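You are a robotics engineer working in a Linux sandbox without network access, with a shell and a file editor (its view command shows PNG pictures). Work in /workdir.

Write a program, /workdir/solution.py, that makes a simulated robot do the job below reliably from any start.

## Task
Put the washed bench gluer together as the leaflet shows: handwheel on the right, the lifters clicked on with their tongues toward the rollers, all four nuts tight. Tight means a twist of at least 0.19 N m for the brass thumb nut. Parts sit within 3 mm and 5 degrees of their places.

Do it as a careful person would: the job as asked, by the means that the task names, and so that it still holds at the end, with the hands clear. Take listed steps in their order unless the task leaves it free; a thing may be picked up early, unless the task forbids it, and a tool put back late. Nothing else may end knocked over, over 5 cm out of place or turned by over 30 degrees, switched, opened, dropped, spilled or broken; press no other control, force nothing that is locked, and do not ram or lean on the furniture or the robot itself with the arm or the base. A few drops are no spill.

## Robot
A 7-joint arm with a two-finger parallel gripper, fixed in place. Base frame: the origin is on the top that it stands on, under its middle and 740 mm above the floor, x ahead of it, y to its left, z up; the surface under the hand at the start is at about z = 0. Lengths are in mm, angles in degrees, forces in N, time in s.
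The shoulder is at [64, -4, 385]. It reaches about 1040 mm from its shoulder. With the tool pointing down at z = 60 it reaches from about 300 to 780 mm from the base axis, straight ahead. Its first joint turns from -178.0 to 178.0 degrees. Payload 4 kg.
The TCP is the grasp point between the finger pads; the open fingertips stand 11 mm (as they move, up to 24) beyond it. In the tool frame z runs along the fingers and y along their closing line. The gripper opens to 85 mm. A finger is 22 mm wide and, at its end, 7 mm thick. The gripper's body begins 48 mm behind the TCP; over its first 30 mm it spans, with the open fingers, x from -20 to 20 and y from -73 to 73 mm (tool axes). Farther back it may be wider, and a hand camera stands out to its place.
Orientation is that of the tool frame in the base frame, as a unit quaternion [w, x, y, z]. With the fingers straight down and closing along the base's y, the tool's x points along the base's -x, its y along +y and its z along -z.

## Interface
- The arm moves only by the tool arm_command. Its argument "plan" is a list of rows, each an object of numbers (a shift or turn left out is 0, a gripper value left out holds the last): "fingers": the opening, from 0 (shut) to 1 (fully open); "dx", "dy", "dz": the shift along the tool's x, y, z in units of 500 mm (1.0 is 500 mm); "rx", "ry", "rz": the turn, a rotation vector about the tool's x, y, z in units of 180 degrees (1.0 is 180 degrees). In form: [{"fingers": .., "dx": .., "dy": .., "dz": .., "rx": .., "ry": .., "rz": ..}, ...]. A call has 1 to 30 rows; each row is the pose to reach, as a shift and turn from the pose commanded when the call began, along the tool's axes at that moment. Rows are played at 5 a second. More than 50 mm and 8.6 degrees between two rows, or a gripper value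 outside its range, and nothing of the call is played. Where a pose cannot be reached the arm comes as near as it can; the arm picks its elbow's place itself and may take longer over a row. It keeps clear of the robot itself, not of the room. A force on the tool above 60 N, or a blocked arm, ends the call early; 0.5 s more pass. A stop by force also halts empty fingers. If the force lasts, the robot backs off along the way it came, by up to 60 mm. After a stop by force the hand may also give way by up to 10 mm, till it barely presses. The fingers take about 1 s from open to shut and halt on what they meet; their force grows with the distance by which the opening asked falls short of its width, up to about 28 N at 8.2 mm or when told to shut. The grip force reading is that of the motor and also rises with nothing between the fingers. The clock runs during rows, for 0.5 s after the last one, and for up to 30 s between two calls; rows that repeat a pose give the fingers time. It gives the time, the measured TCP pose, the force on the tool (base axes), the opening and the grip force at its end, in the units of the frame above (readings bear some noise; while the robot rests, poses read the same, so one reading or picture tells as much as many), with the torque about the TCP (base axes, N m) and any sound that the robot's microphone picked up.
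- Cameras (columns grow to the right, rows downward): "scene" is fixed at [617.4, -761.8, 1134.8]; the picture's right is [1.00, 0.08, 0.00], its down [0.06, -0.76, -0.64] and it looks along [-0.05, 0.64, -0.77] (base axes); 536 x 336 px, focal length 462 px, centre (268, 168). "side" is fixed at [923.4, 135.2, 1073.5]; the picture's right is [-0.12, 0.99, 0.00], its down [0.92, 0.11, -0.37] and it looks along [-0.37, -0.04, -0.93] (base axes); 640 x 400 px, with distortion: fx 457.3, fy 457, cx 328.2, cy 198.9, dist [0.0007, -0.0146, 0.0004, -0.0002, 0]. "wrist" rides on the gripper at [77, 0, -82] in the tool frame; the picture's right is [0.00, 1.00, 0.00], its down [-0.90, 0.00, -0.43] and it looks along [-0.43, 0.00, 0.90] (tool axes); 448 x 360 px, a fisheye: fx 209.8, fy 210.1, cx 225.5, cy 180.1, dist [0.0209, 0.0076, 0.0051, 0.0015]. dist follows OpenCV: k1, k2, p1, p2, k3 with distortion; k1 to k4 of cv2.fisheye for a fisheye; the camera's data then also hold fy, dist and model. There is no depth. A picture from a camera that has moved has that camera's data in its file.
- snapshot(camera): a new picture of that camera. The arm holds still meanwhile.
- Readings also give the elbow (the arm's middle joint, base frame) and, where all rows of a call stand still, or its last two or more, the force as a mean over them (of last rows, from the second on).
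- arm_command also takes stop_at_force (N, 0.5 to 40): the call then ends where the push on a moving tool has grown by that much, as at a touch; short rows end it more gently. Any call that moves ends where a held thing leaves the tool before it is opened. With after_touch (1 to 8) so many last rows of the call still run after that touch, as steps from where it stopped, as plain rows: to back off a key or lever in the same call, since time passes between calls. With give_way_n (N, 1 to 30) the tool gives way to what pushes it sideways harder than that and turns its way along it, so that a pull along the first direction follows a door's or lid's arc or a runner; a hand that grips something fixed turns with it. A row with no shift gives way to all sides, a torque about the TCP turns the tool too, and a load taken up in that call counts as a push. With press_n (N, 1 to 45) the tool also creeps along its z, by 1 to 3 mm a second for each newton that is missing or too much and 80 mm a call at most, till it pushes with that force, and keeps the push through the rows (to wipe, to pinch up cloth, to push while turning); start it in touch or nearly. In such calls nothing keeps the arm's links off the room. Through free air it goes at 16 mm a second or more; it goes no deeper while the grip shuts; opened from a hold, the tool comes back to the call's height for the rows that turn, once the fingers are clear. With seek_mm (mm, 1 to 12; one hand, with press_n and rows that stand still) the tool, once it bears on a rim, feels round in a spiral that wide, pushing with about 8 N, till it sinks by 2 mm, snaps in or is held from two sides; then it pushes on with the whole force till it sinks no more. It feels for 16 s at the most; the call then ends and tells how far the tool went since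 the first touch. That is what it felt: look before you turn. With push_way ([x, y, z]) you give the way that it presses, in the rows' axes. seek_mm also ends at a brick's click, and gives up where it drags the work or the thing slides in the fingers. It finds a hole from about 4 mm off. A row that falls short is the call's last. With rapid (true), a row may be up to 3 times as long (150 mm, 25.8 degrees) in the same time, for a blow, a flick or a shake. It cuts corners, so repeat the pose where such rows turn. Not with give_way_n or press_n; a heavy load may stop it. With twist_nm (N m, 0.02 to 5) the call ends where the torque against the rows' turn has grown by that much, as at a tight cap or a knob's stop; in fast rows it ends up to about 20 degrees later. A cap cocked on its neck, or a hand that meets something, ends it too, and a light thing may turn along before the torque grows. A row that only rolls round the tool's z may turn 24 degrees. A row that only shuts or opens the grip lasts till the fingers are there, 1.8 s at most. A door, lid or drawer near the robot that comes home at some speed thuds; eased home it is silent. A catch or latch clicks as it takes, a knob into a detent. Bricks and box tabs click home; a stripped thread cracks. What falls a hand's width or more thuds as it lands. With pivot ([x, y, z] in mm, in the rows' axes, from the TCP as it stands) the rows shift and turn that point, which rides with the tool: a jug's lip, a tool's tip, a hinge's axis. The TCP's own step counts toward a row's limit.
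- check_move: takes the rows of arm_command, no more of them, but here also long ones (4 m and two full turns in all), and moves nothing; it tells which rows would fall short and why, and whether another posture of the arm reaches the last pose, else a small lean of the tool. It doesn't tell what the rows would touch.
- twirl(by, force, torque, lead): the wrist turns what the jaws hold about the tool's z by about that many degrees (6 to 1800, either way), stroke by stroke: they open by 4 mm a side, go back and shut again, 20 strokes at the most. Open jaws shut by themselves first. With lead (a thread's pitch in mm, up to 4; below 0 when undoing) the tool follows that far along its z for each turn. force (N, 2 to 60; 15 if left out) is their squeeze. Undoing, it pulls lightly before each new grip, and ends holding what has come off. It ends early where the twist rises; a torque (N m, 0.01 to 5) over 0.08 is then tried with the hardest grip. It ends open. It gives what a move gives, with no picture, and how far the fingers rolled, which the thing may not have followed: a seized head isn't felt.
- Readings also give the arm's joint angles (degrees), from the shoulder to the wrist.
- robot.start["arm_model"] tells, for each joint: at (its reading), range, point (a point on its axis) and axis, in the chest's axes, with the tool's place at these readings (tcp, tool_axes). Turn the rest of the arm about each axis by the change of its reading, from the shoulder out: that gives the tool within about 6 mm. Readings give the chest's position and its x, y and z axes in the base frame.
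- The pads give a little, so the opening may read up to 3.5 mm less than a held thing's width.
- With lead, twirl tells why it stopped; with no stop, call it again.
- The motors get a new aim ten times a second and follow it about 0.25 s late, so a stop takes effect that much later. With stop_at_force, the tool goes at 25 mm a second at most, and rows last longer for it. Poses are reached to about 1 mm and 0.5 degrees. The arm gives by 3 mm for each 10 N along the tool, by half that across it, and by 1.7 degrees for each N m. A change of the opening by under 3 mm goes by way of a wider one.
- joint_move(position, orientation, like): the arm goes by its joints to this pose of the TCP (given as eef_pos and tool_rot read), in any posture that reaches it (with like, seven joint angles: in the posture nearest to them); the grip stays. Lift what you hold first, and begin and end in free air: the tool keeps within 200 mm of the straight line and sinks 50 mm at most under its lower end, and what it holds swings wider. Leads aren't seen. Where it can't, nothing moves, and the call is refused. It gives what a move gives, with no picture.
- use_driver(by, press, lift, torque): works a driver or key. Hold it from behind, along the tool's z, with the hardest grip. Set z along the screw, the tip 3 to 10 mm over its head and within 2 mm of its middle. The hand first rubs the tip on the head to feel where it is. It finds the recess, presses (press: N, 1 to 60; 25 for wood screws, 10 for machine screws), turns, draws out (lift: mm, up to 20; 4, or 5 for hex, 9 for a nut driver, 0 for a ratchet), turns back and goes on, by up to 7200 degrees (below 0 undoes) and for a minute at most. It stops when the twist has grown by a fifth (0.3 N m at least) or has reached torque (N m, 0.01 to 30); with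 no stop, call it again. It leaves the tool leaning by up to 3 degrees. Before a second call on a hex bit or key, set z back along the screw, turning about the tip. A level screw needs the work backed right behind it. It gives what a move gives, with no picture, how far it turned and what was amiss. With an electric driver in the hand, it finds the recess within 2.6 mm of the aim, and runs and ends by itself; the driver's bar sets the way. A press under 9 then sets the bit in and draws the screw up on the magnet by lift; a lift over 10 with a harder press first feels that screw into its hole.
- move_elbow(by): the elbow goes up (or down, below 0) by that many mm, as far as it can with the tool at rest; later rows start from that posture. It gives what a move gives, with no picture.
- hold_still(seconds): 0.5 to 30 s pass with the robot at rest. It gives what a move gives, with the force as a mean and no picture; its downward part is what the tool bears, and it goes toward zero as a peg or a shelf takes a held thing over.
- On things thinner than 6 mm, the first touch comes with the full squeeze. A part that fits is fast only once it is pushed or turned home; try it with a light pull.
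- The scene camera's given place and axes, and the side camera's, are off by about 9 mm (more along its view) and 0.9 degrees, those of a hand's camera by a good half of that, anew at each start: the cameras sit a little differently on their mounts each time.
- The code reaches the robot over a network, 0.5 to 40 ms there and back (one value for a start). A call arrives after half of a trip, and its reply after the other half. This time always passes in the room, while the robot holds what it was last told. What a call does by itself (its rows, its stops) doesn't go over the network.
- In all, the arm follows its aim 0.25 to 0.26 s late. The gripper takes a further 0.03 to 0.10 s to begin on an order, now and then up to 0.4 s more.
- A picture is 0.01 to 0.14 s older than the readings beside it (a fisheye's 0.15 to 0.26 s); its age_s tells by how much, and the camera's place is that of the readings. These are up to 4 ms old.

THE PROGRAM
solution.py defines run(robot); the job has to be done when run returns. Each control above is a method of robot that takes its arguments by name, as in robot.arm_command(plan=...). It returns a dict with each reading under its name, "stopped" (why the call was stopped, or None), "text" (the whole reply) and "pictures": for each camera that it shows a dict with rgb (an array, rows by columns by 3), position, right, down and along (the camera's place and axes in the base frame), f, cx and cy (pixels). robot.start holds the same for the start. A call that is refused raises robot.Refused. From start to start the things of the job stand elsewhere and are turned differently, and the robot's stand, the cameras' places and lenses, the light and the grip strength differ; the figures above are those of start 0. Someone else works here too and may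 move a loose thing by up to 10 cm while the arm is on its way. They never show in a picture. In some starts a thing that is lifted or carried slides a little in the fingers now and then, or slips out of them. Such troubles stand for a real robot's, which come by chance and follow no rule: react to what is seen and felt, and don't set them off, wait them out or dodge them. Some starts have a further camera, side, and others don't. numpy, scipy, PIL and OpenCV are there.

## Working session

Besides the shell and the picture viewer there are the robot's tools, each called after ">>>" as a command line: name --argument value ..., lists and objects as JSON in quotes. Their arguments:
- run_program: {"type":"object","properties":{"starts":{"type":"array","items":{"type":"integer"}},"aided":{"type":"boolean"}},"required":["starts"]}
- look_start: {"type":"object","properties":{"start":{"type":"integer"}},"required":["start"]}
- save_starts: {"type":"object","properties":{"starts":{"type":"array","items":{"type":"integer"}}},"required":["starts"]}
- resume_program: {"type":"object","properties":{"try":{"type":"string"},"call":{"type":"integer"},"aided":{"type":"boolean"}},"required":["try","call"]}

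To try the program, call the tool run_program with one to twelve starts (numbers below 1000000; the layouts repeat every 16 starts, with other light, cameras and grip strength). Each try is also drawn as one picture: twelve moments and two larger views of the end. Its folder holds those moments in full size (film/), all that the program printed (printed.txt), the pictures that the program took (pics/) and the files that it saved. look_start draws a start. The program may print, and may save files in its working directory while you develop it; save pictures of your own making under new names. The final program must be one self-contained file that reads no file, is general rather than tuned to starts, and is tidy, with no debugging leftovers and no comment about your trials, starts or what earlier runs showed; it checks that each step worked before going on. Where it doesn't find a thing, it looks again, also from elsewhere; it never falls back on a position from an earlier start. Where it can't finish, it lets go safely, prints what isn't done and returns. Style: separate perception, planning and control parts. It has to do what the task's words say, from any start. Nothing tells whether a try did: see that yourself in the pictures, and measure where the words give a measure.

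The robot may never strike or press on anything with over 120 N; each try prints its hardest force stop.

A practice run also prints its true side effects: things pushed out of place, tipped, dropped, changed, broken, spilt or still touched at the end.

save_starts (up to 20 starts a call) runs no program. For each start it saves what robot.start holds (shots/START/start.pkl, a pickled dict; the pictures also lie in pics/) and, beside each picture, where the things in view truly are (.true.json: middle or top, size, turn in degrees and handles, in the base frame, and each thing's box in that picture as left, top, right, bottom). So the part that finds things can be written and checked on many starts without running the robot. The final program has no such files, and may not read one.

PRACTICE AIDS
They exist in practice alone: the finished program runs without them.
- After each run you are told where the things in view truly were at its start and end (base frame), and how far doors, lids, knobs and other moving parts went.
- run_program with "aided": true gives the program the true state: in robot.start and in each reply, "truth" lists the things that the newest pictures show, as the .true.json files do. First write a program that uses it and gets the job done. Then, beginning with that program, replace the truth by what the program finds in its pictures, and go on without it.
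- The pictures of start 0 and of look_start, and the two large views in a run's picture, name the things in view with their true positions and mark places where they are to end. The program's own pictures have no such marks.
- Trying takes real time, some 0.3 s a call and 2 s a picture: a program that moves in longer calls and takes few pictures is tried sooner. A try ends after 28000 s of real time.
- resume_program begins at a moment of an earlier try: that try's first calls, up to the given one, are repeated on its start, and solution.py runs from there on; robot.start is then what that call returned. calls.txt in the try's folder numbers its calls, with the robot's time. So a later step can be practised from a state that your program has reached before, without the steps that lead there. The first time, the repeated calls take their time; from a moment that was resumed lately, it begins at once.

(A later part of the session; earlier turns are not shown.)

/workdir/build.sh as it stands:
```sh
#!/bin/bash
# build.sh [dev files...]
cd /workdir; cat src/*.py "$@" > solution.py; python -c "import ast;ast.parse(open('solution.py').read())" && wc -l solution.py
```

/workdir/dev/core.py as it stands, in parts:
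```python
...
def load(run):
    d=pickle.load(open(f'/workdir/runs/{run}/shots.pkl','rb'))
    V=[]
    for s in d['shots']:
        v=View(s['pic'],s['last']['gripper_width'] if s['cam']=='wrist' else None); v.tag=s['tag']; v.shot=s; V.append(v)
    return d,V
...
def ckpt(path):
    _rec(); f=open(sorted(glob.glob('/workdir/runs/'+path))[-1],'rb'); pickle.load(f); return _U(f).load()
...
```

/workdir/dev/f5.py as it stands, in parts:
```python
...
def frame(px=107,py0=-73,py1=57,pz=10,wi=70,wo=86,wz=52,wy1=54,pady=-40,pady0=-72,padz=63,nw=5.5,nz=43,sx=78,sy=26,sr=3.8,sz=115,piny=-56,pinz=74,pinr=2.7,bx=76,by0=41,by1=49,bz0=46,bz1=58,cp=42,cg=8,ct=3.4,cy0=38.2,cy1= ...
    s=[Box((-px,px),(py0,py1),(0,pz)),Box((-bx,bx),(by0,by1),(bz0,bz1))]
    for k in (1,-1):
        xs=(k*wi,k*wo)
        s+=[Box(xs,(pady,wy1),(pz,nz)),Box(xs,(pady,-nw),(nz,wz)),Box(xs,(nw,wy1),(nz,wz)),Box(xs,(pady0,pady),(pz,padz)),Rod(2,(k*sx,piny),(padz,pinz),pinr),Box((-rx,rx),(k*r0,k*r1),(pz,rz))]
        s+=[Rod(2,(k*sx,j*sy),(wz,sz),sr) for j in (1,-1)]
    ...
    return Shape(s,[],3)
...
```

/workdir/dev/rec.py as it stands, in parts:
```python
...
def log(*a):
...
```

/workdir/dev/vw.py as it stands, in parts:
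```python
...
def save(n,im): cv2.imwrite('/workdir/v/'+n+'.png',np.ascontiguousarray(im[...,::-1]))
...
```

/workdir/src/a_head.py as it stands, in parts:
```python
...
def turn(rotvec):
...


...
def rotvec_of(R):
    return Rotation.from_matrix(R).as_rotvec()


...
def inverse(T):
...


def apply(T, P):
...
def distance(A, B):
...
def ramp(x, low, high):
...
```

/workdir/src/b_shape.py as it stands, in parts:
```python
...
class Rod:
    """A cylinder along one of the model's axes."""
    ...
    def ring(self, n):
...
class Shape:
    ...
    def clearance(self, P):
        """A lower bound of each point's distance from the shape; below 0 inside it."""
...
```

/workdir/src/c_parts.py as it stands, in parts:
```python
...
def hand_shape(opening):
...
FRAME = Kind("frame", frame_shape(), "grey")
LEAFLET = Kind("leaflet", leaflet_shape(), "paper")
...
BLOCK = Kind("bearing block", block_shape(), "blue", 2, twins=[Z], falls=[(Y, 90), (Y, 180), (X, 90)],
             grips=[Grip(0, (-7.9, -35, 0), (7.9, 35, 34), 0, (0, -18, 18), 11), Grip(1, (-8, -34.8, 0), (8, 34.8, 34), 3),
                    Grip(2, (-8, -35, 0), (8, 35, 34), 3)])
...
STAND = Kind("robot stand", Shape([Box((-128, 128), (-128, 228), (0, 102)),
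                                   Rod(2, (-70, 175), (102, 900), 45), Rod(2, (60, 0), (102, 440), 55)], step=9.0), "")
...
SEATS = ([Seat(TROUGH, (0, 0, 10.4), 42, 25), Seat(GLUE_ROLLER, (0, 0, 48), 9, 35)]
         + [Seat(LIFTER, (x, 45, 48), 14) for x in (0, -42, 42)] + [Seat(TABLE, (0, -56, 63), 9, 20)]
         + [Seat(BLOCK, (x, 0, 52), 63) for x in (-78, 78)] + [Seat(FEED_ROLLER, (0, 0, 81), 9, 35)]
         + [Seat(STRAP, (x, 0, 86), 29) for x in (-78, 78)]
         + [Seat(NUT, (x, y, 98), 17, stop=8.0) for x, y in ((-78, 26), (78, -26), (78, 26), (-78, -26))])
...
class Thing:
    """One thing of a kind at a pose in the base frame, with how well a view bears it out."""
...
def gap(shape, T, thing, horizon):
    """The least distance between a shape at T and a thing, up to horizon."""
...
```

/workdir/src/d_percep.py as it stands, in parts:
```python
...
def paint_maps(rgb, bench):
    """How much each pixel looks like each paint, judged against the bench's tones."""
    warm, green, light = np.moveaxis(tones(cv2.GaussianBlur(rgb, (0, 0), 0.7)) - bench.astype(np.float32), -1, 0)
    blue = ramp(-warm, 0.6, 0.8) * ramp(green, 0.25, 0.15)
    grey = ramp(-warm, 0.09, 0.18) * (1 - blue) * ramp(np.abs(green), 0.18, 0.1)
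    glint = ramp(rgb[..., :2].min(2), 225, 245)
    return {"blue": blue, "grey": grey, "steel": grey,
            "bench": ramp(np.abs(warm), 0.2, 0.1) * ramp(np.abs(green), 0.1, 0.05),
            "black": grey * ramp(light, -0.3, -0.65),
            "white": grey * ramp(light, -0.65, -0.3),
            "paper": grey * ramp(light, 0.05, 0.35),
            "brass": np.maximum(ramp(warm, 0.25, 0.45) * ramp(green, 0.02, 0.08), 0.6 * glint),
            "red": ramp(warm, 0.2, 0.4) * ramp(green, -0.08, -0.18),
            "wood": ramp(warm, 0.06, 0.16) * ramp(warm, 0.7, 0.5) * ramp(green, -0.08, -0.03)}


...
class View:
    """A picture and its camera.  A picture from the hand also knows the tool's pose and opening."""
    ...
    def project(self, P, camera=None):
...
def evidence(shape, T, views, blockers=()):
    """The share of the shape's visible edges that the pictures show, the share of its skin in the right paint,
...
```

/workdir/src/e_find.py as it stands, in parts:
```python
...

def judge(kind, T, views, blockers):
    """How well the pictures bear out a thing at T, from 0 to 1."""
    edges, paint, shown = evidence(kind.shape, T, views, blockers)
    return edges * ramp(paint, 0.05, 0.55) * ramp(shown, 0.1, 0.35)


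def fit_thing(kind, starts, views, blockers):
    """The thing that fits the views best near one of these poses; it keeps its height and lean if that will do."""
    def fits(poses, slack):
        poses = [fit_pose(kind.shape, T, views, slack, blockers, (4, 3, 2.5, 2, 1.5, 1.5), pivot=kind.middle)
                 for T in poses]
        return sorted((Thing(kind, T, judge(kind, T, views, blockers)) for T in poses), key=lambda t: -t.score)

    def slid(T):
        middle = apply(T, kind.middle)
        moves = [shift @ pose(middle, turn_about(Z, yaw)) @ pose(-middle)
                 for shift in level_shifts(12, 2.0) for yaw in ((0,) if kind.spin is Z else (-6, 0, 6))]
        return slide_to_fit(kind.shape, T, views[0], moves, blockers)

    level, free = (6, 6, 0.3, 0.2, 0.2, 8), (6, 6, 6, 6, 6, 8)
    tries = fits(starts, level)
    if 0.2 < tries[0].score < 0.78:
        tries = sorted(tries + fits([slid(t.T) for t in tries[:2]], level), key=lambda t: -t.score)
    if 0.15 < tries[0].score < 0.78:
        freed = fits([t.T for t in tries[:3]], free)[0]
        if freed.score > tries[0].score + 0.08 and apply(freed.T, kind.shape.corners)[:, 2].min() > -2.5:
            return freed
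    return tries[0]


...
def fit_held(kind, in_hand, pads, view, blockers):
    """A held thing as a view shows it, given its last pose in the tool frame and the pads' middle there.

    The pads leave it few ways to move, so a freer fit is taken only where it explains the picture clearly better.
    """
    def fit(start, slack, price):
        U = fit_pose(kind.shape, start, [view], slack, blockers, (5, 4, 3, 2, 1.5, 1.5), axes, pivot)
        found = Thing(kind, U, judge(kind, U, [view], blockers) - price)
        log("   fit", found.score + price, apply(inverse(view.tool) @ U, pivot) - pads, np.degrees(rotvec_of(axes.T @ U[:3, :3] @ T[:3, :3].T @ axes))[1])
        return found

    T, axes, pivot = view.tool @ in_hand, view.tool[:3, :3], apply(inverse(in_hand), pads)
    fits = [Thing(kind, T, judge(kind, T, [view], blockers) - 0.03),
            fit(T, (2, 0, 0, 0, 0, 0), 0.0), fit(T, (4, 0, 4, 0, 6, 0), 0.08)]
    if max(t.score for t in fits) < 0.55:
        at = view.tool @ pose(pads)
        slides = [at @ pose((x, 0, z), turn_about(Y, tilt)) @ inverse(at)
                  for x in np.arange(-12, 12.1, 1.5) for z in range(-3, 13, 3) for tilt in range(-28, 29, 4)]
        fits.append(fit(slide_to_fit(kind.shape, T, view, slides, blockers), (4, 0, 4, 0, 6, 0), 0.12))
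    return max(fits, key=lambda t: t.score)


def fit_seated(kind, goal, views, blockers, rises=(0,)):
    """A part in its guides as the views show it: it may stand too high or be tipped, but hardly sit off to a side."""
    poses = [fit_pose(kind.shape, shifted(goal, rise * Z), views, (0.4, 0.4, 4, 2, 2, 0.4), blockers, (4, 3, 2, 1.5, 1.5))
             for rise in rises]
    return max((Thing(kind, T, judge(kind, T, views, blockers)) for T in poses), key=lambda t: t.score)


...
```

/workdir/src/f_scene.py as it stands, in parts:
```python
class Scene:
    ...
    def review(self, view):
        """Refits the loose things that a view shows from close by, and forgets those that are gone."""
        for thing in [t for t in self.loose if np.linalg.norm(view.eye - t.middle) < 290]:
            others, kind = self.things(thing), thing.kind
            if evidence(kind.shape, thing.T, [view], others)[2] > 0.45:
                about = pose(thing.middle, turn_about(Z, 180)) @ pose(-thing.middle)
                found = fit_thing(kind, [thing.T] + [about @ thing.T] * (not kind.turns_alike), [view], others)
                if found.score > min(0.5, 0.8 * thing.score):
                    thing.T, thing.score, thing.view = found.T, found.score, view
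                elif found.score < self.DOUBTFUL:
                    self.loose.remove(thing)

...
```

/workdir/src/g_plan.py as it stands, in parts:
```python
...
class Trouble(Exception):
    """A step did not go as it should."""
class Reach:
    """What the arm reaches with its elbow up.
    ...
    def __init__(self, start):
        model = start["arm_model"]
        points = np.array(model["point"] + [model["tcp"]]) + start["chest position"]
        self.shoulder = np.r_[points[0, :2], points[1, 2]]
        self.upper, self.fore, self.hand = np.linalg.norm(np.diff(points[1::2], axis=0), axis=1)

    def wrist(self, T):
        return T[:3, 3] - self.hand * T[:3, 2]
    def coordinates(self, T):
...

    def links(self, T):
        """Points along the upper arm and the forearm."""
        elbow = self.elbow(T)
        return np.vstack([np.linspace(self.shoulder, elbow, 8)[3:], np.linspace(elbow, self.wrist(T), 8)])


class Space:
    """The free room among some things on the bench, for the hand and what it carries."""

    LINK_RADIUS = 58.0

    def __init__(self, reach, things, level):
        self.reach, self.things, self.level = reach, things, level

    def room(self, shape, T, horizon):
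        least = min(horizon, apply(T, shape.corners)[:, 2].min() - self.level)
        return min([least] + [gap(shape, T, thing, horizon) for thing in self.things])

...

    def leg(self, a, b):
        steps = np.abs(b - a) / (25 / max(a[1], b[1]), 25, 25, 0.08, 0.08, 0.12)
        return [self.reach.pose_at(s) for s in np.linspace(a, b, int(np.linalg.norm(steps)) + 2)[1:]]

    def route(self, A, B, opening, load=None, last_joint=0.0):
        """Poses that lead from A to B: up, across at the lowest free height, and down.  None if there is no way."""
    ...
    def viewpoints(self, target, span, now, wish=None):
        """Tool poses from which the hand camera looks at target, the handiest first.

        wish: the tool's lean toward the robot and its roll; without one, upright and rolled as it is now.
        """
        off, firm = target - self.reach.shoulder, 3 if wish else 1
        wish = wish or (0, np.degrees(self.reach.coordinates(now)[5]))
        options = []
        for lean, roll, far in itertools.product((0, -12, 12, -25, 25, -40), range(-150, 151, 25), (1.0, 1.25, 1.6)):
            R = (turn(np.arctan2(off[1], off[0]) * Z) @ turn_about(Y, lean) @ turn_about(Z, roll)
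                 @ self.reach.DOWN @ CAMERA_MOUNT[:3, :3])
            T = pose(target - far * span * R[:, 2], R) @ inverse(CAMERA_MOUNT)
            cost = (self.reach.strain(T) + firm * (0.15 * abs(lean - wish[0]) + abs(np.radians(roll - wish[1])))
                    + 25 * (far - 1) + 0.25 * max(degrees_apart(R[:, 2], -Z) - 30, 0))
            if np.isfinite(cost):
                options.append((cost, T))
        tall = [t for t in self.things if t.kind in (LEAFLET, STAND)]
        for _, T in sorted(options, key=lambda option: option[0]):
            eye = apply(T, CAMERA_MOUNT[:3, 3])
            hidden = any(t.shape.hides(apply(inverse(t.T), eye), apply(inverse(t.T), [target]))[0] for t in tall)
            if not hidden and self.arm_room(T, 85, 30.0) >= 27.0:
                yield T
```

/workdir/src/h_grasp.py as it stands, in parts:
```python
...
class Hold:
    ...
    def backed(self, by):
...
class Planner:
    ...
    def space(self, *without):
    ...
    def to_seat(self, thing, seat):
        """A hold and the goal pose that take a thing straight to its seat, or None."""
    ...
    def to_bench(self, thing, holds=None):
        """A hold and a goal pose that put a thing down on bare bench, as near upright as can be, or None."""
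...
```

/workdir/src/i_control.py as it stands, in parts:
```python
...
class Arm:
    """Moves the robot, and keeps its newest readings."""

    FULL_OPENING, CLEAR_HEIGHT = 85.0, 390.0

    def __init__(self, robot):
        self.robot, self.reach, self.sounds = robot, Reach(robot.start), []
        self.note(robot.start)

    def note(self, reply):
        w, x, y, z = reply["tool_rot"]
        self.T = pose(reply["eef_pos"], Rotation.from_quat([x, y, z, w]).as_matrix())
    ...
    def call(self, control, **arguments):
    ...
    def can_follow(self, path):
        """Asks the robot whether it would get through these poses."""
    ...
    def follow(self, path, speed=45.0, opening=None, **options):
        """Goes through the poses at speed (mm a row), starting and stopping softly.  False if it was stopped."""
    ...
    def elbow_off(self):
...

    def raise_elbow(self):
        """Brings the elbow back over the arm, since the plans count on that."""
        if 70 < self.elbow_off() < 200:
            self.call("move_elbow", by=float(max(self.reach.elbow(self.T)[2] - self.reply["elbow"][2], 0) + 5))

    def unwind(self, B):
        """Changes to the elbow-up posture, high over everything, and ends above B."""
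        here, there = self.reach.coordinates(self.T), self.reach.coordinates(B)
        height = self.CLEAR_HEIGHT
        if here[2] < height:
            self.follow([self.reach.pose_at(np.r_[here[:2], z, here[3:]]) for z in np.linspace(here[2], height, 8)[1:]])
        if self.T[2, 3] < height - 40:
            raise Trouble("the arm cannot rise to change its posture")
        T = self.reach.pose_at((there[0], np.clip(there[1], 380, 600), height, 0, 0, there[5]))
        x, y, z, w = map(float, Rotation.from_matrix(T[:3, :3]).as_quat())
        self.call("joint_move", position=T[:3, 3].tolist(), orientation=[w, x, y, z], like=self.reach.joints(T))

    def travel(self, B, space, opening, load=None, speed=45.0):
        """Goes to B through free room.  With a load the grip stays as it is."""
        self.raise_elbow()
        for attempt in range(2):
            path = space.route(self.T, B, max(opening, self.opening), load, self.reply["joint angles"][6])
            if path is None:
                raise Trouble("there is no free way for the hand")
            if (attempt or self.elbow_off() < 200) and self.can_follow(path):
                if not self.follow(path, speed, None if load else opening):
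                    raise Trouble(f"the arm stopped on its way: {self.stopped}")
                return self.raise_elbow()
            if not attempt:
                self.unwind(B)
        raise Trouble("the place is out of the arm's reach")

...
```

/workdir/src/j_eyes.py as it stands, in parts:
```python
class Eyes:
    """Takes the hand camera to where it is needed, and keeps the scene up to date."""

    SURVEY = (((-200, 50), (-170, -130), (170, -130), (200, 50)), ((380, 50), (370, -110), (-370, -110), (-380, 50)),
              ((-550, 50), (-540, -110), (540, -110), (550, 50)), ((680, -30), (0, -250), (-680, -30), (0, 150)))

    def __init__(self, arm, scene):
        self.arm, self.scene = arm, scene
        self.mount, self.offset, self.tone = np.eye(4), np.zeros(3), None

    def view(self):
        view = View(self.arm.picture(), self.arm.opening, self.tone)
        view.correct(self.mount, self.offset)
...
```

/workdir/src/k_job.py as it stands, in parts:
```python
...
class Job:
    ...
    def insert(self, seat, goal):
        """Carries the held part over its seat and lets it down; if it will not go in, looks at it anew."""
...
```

```bash
cd /workdir; for r in runs/023_*; do echo $r $(awk '{print $4}' $r/calls.txt | sort | uniq -c | tr '\n' ' '); grep -n joint_move $r/calls.txt | head -3; done; python - <<'EOF'
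import sys; sys.path.insert(0,'/workdir/dev')
exec(open('/workdir/dev/core.py').read())
for s in range(16):
    try: st=pickle.load(open(f'/workdir/shots/{s}/start.pkl','rb'))
    except: continue
    class R: start=st
    a=Arm(R); print(s,st['eef_pos'],st['joint angles'],st['elbow'],round(a.elbow_off()), np.degrees(a.reach.coordinates(a.T)[[0,5]]).round())
EOF
```

```text
runs/023_start0 258 arm_command 53 check_move 107 hold_still 15 move_elbow 80 snapshot 5 twirl
runs/023_start15 266 arm_command 56 check_move 113 hold_still 2 joint_move 14 move_elbow 83 snapshot 5 twirl
1:1 5.9 s joint_move
425:425 678.5 s joint_move
runs/023_start3 159 arm_command 54 check_move 82 hold_still 15 move_elbow 67 snapshot
runs/023_start5 225 arm_command 42 check_move 96 hold_still 1 joint_move 10 move_elbow 69 snapshot 5 twirl
293:293 440.4 s joint_move
0 [303.5, 329.1, 380.7] [48.7, 15.6, -6.1, 93.1, 1.7, 71.4, 124.9] [139.4, 81.7, 790.4] 15 [ 54. 126.]
1 [53.1, 456.4, 373.1] [87.8, 22.0, -4.3, 85.2, 1.7, 73.0, 87.8] [71.5, 156.3, 775.4] 14 [91. 89.]
2 [372.6, 308.1, 375.6] [40.4, 19.6, -5.7, 88.4, 2.0, 72.1, 133.7] [170.4, 84.8, 783.1] 17 [ 45. 135.]
3 [440.6, -177.4, 371.8] [4.6, 19.4, 41.0, 93.6, -13.3, 71.9, -141.1] [205.9, 5.5, 778.2] 68 [ -25. -155.]
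4 [460.2, 5.7, 378.6] [127.0, -42.6, 86.5, 96.8, 42.6, 87.2, 135.8] [240.3, -216.1, 699.6] 249 [  1. 179.]
5 [479.7, 254.9, 362.1] [17.8, 28.6, -21.8, 79.0, 10.6, 74.3, 140.1] [253.1, 56.0, 752.0] 53 [ 31. 149.]
6 [438.6, 198.6, 396.1] [0.4, 21.5, -39.0, 86.9, 13.7, 76.5, 139.4] [208.7, -6.3, 779.6] 75 [ 28. 152.]
7 [405.4, 151.0, 323.9] [-12.0, 21.0, -47.3, 104.5, 17.5, 62.2, 138.3] [200.9, -38.0, 779.7] 93 [ 24. 156.]
8 [95.5, 449.9, 373.6] [81.1, 21.3, -6.1, 86.2, 2.3, 72.6, 92.5] [88.4, 151.5, 778.3] 16 [86. 94.]
9 [209.2, 461.2, 303.7] [67.7, 29.2, -6.6, 87.4, 3.6, 63.6, 105.0] [143.4, 186.5, 753.4] 22 [ 72. 108.]
10 [436.1, 329.0, 297.7] [35.2, 31.6, -9.3, 84.7, 5.4, 64.2, 134.5] [243.3, 123.6, 743.7] 28 [ 41. 139.]
11 [135.9, 415.0, 290.1] [74.3, 22.7, -7.0, 101.1, 3.3, 56.4, 97.4] [108.0, 154.8, 772.9] 19 [ 80. 100.]
12 [442.1, 83.7, 368.2] [-28.0, 22.1, -55.4, 96.8, 19.1, 71.2, 148.2] [193.2, -77.4, 776.0] 107 [ 12. 168.]
13 [343.4, 421.4, 325.4] [54.5, 30.7, -2.3, 80.3, 1.3, 69.1, 123.0] [187.3, 170.2, 747.0] 11 [ 56. 124.]
14 [354.6, -303.0, 344.1] [-43.3, 18.8, 3.7, 95.5, -1.3, 65.7, -132.8] [156.5, -96.2, 783.7] 2 [ -46. -134.]
15 [448.4, 27.3, 393.7] [129.1, -44.2, 81.0, 96.6, 43.6, 91.4, 129.8] [251.7, -218.5, 691.9] 269 [  4. 176.]
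```

```bash
cd /workdir; cat > dev/ed.py <<'EOF'
def sub(path, old, new):
    path='/workdir/src/'+path; s=open(path).read(); assert s.count(old)==1, (path, s.count(old), old); open(path,'w').write(s.replace(old,new))
def block(path, start, end, new):
    path='/workdir/src/'+path; s=open(path).read(); a=s.index(start); b=s.index(end,a+1) if end else len(s); open(path,'w').write(s[:a]+new+s[b:])
EOF
python - <<'EOF'
import sys; sys.path.insert(0,'/workdir/dev')
from ed import *
sub('g_plan.py','''        self.upper, self.fore, self.hand = np.linalg.norm(np.diff(points[1::2], axis=0), axis=1)
''','''        self.upper, self.fore, self.hand = np.linalg.norm(np.diff(points[1::2], axis=0), axis=1)
        self.points, self.axes, self.angles = points, np.array(model["axis"]), np.radians(model["at"])
''')
block('g_plan.py','    def links(self, T):','class Space','''    def links(self, T, elbow=None):
        """Points along the upper arm and the forearm."""
        elbow = self.elbow(T) if elbow is None else elbow
        return np.vstack([np.linspace(self.shoulder, elbow, 8)[3:], np.linspace(elbow, self.wrist(T), 8)])

    def chain(self, angles):
        """A point on each joint's axis followed by the TCP, and the axes, at these joint angles."""
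        points, axes = self.points.copy(), self.axes.copy()
        for i, angle in enumerate(angles - self.angles):
            R = turn(axes[i] * angle)
            points[i:], axes[i:] = points[i] + (points[i:] - points[i]) @ R.T, axes[i:] @ R.T
        return points, axes

    def drifting_elbows(self, joints, path):
        """Where the elbow will be along a path: the arm takes the least joint motion, so a roll swings it aside."""
        angles = np.radians(joints)
        points, axes = self.chain(angles)
        for A, B in zip(path, path[1:]):
            jacobian = np.c_[np.cross(axes, points[-1] - points[:-1]), axes].T
            angles = angles + np.linalg.pinv(jacobian) @ np.r_[B[:3, 3] - A[:3, 3], rotvec_of(B[:3, :3] @ A[:3, :3].T)]
            points, axes = self.chain(angles)
            yield points[3]


''')
block('g_plan.py','    LINK_RADIUS = 58.0','    def leg(self','''    LINK_RADIUS, WALL_BEHIND_FRAME = 58.0, 475.0

    def __init__(self, reach, things, level):
        self.reach, self.things, self.level = reach, things, level
        self.tall = [t for t in things if t.kind in (LEAFLET, STAND)]

    def wall_room(self, P):
        return min([np.inf] + [self.WALL_BEHIND_FRAME - apply(inverse(t.T), P)[:, 1].max() for t in self.things if t.kind is FRAME])

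    def room(self, shape, T, horizon):
        corners = apply(T, shape.corners)
        least = min(horizon, corners[:, 2].min() - self.level, self.wall_room(corners))
        return min([least] + [gap(shape, T, thing, horizon) for thing in self.things])

    def link_room(self, T, elbow=None):
        links = self.reach.links(T, elbow)
        gaps = [t.shape.clearance(apply(inverse(t.T), links)).min() for t in self.tall]
        return min([self.wall_room(links)] + gaps) - self.LINK_RADIUS

    def arm_room(self, T, opening, horizon, load=None):
        """The least gap around the hand, the arm, and a load given as (shape, pose in the tool frame)."""
        least = min(self.room(hand_shape(opening), T, horizon), self.link_room(T))
        return least if load is None else min(least, self.room(load[0], T @ load[1], horizon))

    def stretch(self, joints, path):
        """How many steps of a path can be gone before the drifting elbow must be brought back over the arm."""
        for i, (T, elbow) in enumerate(zip(path[1:], self.reach.drifting_elbows(joints, path))):
            if (np.linalg.norm(elbow - self.reach.elbow(T)) > 170
                    or self.link_room(T, elbow) < min(60.0, self.link_room(T) - 15)):
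                return i
        return len(path) - 1

''')
sub('g_plan.py','''        tall = [t for t in self.things if t.kind in (LEAFLET, STAND)]
''','')
sub('g_plan.py','[target]))[0] for t in tall)','[target]))[0] for t in self.tall)')

block('i_control.py','    def raise_elbow(self):','    def unwind','''    def raise_elbow(self, allowed=60.0):
        """Brings the elbow back over the arm, since the plans count on that."""
        if allowed < self.elbow_off() < self.ELBOW_ASTRAY:
            self.call("move_elbow", by=float(max(self.reach.elbow(self.T)[2] - self.reply["elbow"][2], 0) + 5))

    def go_along(self, path, space, speed, opening):
        """Follows a path in stretches, between which the elbow is raised."""
        while path:
            count = max(space.stretch(self.reply["joint angles"], [self.T] + path), 3)
            *_, guess = self.reach.drifting_elbows(self.reply["joint angles"], [self.T] + path[:count])  # dev
            if not self.follow(path[:count], speed, opening):
                raise Trouble(f"the arm stopped on its way: {self.stopped}")
            log("elbow", count, len(path), "miss", np.linalg.norm(guess - self.reply["elbow"]), "off", self.elbow_off(), "room", space.link_room(self.T, np.array(self.reply["elbow"])))
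            path = path[count:]
            self.raise_elbow(20.0 if path else 60.0)

''')
sub('i_control.py','FULL_OPENING, CLEAR_HEIGHT = 85.0, 390.0','FULL_OPENING, CLEAR_HEIGHT, ELBOW_ASTRAY = 85.0, 390.0, 225.0')
sub('i_control.py','''            if (attempt or self.elbow_off() < 200) and self.can_follow(path):
                if not self.follow(path, speed, None if load else opening):
                    raise Trouble(f"the arm stopped on its way: {self.stopped}")
                return self.raise_elbow()
''','''            if (attempt or self.elbow_off() < self.ELBOW_ASTRAY) and self.can_follow(path):
                return self.go_along(path, space, speed, None if load else opening)
''')
sub('j_eyes.py',', ((680, -30), (0, -250), (-680, -30), (0, 150)))',', ((0, -250), (0, 150)))')

sub('d_percep.py','''    blue = ramp(-warm, 0.6, 0.8) * ramp(green, 0.25, 0.15)
    grey = ramp(-warm, 0.09, 0.18) * (1 - blue) * ramp(np.abs(green), 0.18, 0.1)
''','''    blue = ramp(-warm, 0.5, 0.72) * ramp(green, 0.25, 0.15)
    grey = ramp(-warm, 0.09, 0.18) * ramp(-warm, 0.8, 0.6) * ramp(np.abs(green), 0.18, 0.1)
''')
block('e_find.py','def judge(','def fit_thing','''def judge(kind, T, views, blockers, expected=False):
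    """How well the pictures bear out a thing at T, from 0 to 1.

    Sheen can wash out a paint, so where the thing is expected, clear edges will do.
    """
    edges, paint, shown = evidence(kind.shape, T, views, blockers)
    return edges * max(ramp(paint, 0.05, 0.55), expected * ramp(edges, 0.45, 0.7)) * ramp(shown, 0.1, 0.35)


''')
sub('e_find.py','def fit_thing(kind, starts, views, blockers):','def fit_thing(kind, starts, views, blockers, expected=False):')
sub('e_find.py','judge(kind, T, views, blockers)) for T in poses), key=lambda t: -t.score)','judge(kind, T, views, blockers, expected)) for T in poses), key=lambda t: -t.score)')
sub('e_find.py','judge(kind, U, [view], blockers) - price','judge(kind, U, [view], blockers, True) - price')
sub('e_find.py','judge(kind, T, [view], blockers) - 0.03','judge(kind, T, [view], blockers, True) - 0.03')
sub('e_find.py','max((Thing(kind, T, judge(kind, T, views, blockers)) for T in poses)','max((Thing(kind, T, judge(kind, T, views, blockers, True)) for T in poses)')
sub('f_scene.py','(not kind.turns_alike), [view], others)','(not kind.turns_alike), [view], others, True)')
EOF
cat > /tmp/a.py <<'EOF'
import sys; sys.path.insert(0,'/workdir/dev')
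exec(open('/workdir/dev/core.py').read())
job,_=ckpt('023_start3/c_*done5*'); st=pickle.load(open('/workdir/shots/3/start.pkl','rb')); 
arm=job.arm; R=Reach(st); arm.reach=job.planner.reach=R
t=min([t for t in job.scene.loose if t.kind is BLOCK],key=lambda t:distance(t.T,job.scene.frame.T))
t0=time.time(); c=job.planner.to_seat(t,SEATS[6]); print(c,time.time()-t0); t0=time.time()
h,g=c or job.planner.to_bench(t); print(time.time()-t0)
sp=job.planner.space(); path=sp.route(arm.T,h.backed(70),85,None,arm.reply['joint angles'][6])
print(arm.reply['elbow'],R.chain(np.radians(arm.reply['joint angles']))[0][[3,-1]],arm.T[:3,3])
for T,e in list(zip(path,R.drifting_elbows(arm.reply['joint angles'],[arm.T]+path)))[::3]: print(T[:3,3],np.degrees(R.coordinates(T)[5]).round(),apply(inverse(job.scene.frame.T),e),round(sp.link_room(T,e)),round(sp.link_room(T)))
print(sp.stretch(arm.reply['joint angles'],[arm.T]+path),len(path))
EOF
python /tmp/a.py
```

```text
None 0.6951010227203369
8.332765102386475
[342.8, -21.5, 697.9] [[ 342.31  -17.99  696.28]
 [ 511.87 -142.08  154.26]] [ 512.2 -142.6  154.4]
[ 512.2 -142.6  154.4] -118.0 [160.05 -19.74 696.24] 20 24
[ 497.94 -153.6   151.71] -99.0 [143.42   9.97 700.73] 22 24
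[ 483.87 -163.53  149.03] -80.0 [128.68  40.98 703.49] 23 24
[ 470.06 -172.45  146.34] -61.0 [115.9   73.26 704.51] 24 23
[ 456.59 -180.45  143.66] -42.0 [105.16 106.8  703.71] 23 23
[ 443.49 -187.61  140.97] -23.0 [ 96.55 141.63 700.97] 22 22
[ 430.83 -194.04  138.29] -4.0 [ 90.24 177.72 696.13] 20 22
[ 418.61 -199.81  135.6 ] 15.0 [ 86.4  214.99 688.97] 17 21
[ 406.87 -205.01  132.92] 34.0 [ 85.26 253.25 679.24] 18 20
[ 395.62 -209.74  130.23] 53.0 [ 87.04 292.16 666.69] 21 18
[ 384.85 -214.08  127.55] 72.0 [ 91.95 331.24 651.09] 24 17
[ 374.55 -218.11  124.86] 91.0 [100.14 369.86 632.26] 33 15
[ 364.7  -221.92  122.18] 109.0 [111.69 407.33 610.14] 10 17
[ 358.37 -224.37  105.39] 122.0 [114.3  432.26 583.57] -15 23
33 41
```

```bash
cd /workdir; cat > dev/e7.py <<'EOF'

@dev
def run(robot):
    print(robot.start['text'])
    r = robot.snapshot(camera='scene'); r = robot.snapshot(camera='side')
EOF
./build.sh dev/rec.py dev/e7.py
```

```text
1921 solution.py
```

>>> resume_program --try "023_start3" --call 278

```text
start 3: the program ran to its end; ended at 414 s after 2 calls; force stops 0; side effects: none; picture: runs/024_start3/film.png
truly, at the start (base frame, mm): glue trough middle [702.0, -228.0, 14.0], turned 142.0 degrees; brass glue roller middle [655.0, -328.0, 25.0], turned 55.0 degrees; rubber feed roller middle [618.0, -390.0, 24.0], turned 55.0 degrees; blue bearing block middle [374.0, -191.0, 17.0], turned 65.0 degrees; black top strap middle [293.0, -47.0, 6.0], turned 162.0 degrees; blue bearing block middle [382.0, 45.0, 17.0], turned 149.0 degrees; black top strap middle [181.0, 201.0, 6.0], turned -73.0 degrees; feed table middle [327.0, 205.0, 10.0], turned -31.0 degrees; brass thumb nut middle [490.0, -10.0, 6.0], turned -52.0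 degrees; brass thumb nut middle [465.0, 50.0, 6.0], turned -75.0 degrees; brass thumb nut middle [413.0, 153.0, 6.0], turned 138.0 degrees; brass thumb nut middle [248.0, 120.0, 6.0], turned -97.0 degrees; white sheet lifter middle [614.0, -25.0, 12.0], turned -129.0 degrees; white sheet lifter middle [591.0, -86.0, 12.0], turned -147.0 degrees; white sheet lifter middle [540.0, 34.0, 12.0], turned -5.0 degrees; leaflet middle [310.0, -388.0, 133.0], turned 147.0 degrees
truly, at the end (base frame, mm): glue trough middle [442.0, -144.0, 24.0], turned 135.0 degrees; brass glue roller middle [438.0, -141.0, 48.0], turned 45.0 degrees; rubber feed roller middle [617.0, -390.0, 24.0], turned 55.0 degrees; blue bearing block middle [374.0, -191.0, 17.0], turned 65.0 degrees; black top strap middle [293.0, -47.0, 6.0], turned 162.0 degrees; blue bearing block middle [382.0, 45.0, 17.0], turned 149.0 degrees; black top strap middle [181.0, 201.0, 6.0], turned -73.0 degrees; feed table middle [474.0, -113.0, 73.0], turned 135.0 degrees; brass thumb nut middle [490.0, -10.0, 6.0], turned -52.0 degrees; brass thumb nut middle [465.0, 50.0, 6.0], turned -75.0 degrees; brass thumb nut middle [413.0, 153.0, 6.0], turned 138.0 degrees; brass thumb nut middle [248.0, 120.0, 6.0], turned -97.0 degrees; white sheet lifter middle [447.0, -199.0, 60.0], turned 135.0 degrees; white sheet lifter middle [418.0, -169.0, 60.0], turned 136.0 degrees; white sheet lifter middle [388.0, -140.0, 60.0], turned 135.0 degrees; leaflet middle [310.0, -388.0, 133.0], turned 147.0 degrees
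ok real 2 calls 2
```

```bash
cd /workdir; cat runs/024_start3/log.txt | cut -c1-250; ls runs/024_start3 runs/024_start3/pics
```

```text
clock: 414.3
eef_pos: [371.8, -218.9, 127.0]
tool_rot: [-0.151, 0.863, 0.446, 0.183]
force: [0.0, 0.7, -0.3]
wrist_torque: [-0.02, -0.04, 0.01]
gripper_width: 85.3
grip_force: 0.1
joint angles: [-84.1, 56.8, -47.7, 108.2, 20.6, 41.6, 85.9]
elbow: [89.3, -347.2, 617.6]
joints allow a turn about the tool's z of: [340.0, -130.0]
the upper arm leant on something, up to 73 N
chest position: [-0.1, -0.2, 384.8]
chest axes: [[1.0, -0.0001, -0.0001], [0.0001, 1.0, -0.0002], [0.0001, 0.0002, 1.0]]
hardest press of base, trunk or arm so far: 72 N
stops so far: 1
stopped in row 16: the arm was blocked (upper arm on something outside); the commanded pose is now the measured one
runs/024_start3:
calls.txt
film
film.png
log.txt
pics
printed.txt
s_0001.pkl
s_0002.pkl
solution.py

runs/024_start3/pics:
318_scene.json
318_scene.png
319_side.json
319_side.png
```

```bash
cd /workdir; cat > /tmp/a.py <<'EOF'
import sys; sys.path.insert(0,'/workdir/dev')
exec(open('/workdir/dev/core.py').read())
st=pickle.load(open('/workdir/shots/3/start.pkl','rb')); R=Reach(st); ims=[]
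pts,ax=R.chain(np.radians([-84.1, 56.8, -47.7, 108.2, 20.6, 41.6, 85.9]))
for n in (1,2):
    s=pickle.load(open(f'/workdir/runs/024_start3/s_{n:04d}.pkl','rb')); v=View(s['pic']); k=700/v.rgb.shape[1]
    im=cv2.resize(v.rgb.astype(np.uint8),None,fx=k,fy=k,interpolation=cv2.INTER_CUBIC)
    uv=(v.project(pts)*k).astype(np.int32); cv2.polylines(im,[uv],False,(255,0,0),1)
    for p,a in zip(pts[[1,3,5]],ax[[1,3,5]]): cv2.polylines(im,[(v.project(np.array([p-95*a,p+95*a]))*k).astype(np.int32)],False,(0,0,255),1)
    for z in (102,400,700): cv2.polylines(im,[(v.project(Rod(2,(-70,175),(z,z+1),45).ring(16)*45+(-70,175,z))*k).astype(np.int32)],True,(0,255,0),1)
    ims.append(im[:436])
save('a',np.hstack(ims))
for run in ('016_start1','015_start1','023_start3','023_start0','023_start15'):
    best=[]
    for f in glob.glob(f'/workdir/runs/{run}/s_*.pkl'):
        l=pickle.load(open(f,'rb'))['last']; p,a=R.chain(np.radians(l['joint angles']))
        L=np.vstack([np.linspace(p[1],p[3],12),np.linspace(p[3],p[5],12)]); d=np.linalg.norm(L[:,:2]-(-70,175),axis=1); best.append((round(d.min()),int(d.argmin()),l['joint angles'][:3]))
    print(run,sorted(best)[:2])
EOF
python /tmp/a.py
```

```text
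016_start1 [(117, 7, [96.0, 47.8, -0.9]), (120, 7, [95.0, 45.1, -2.2])]
015_start1 [(146, 8, [86.6, 31.1, -5.9]), (154, 18, [86.1, 2.8, 4.3])]
023_start3 [(143, 17, [83.9, 15.5, -5.5]), (171, 8, [77.2, 28.9, -4.8])]
023_start0 [(197, 8, [65.0, 20.9, -5.9]), (210, 3, [57.5, 46.8, 50.7])]
023_start15 [(186, 16, [58.0, 8.9, -20.4]), (214, 3, [54.2, 41.3, 53.2])]
```

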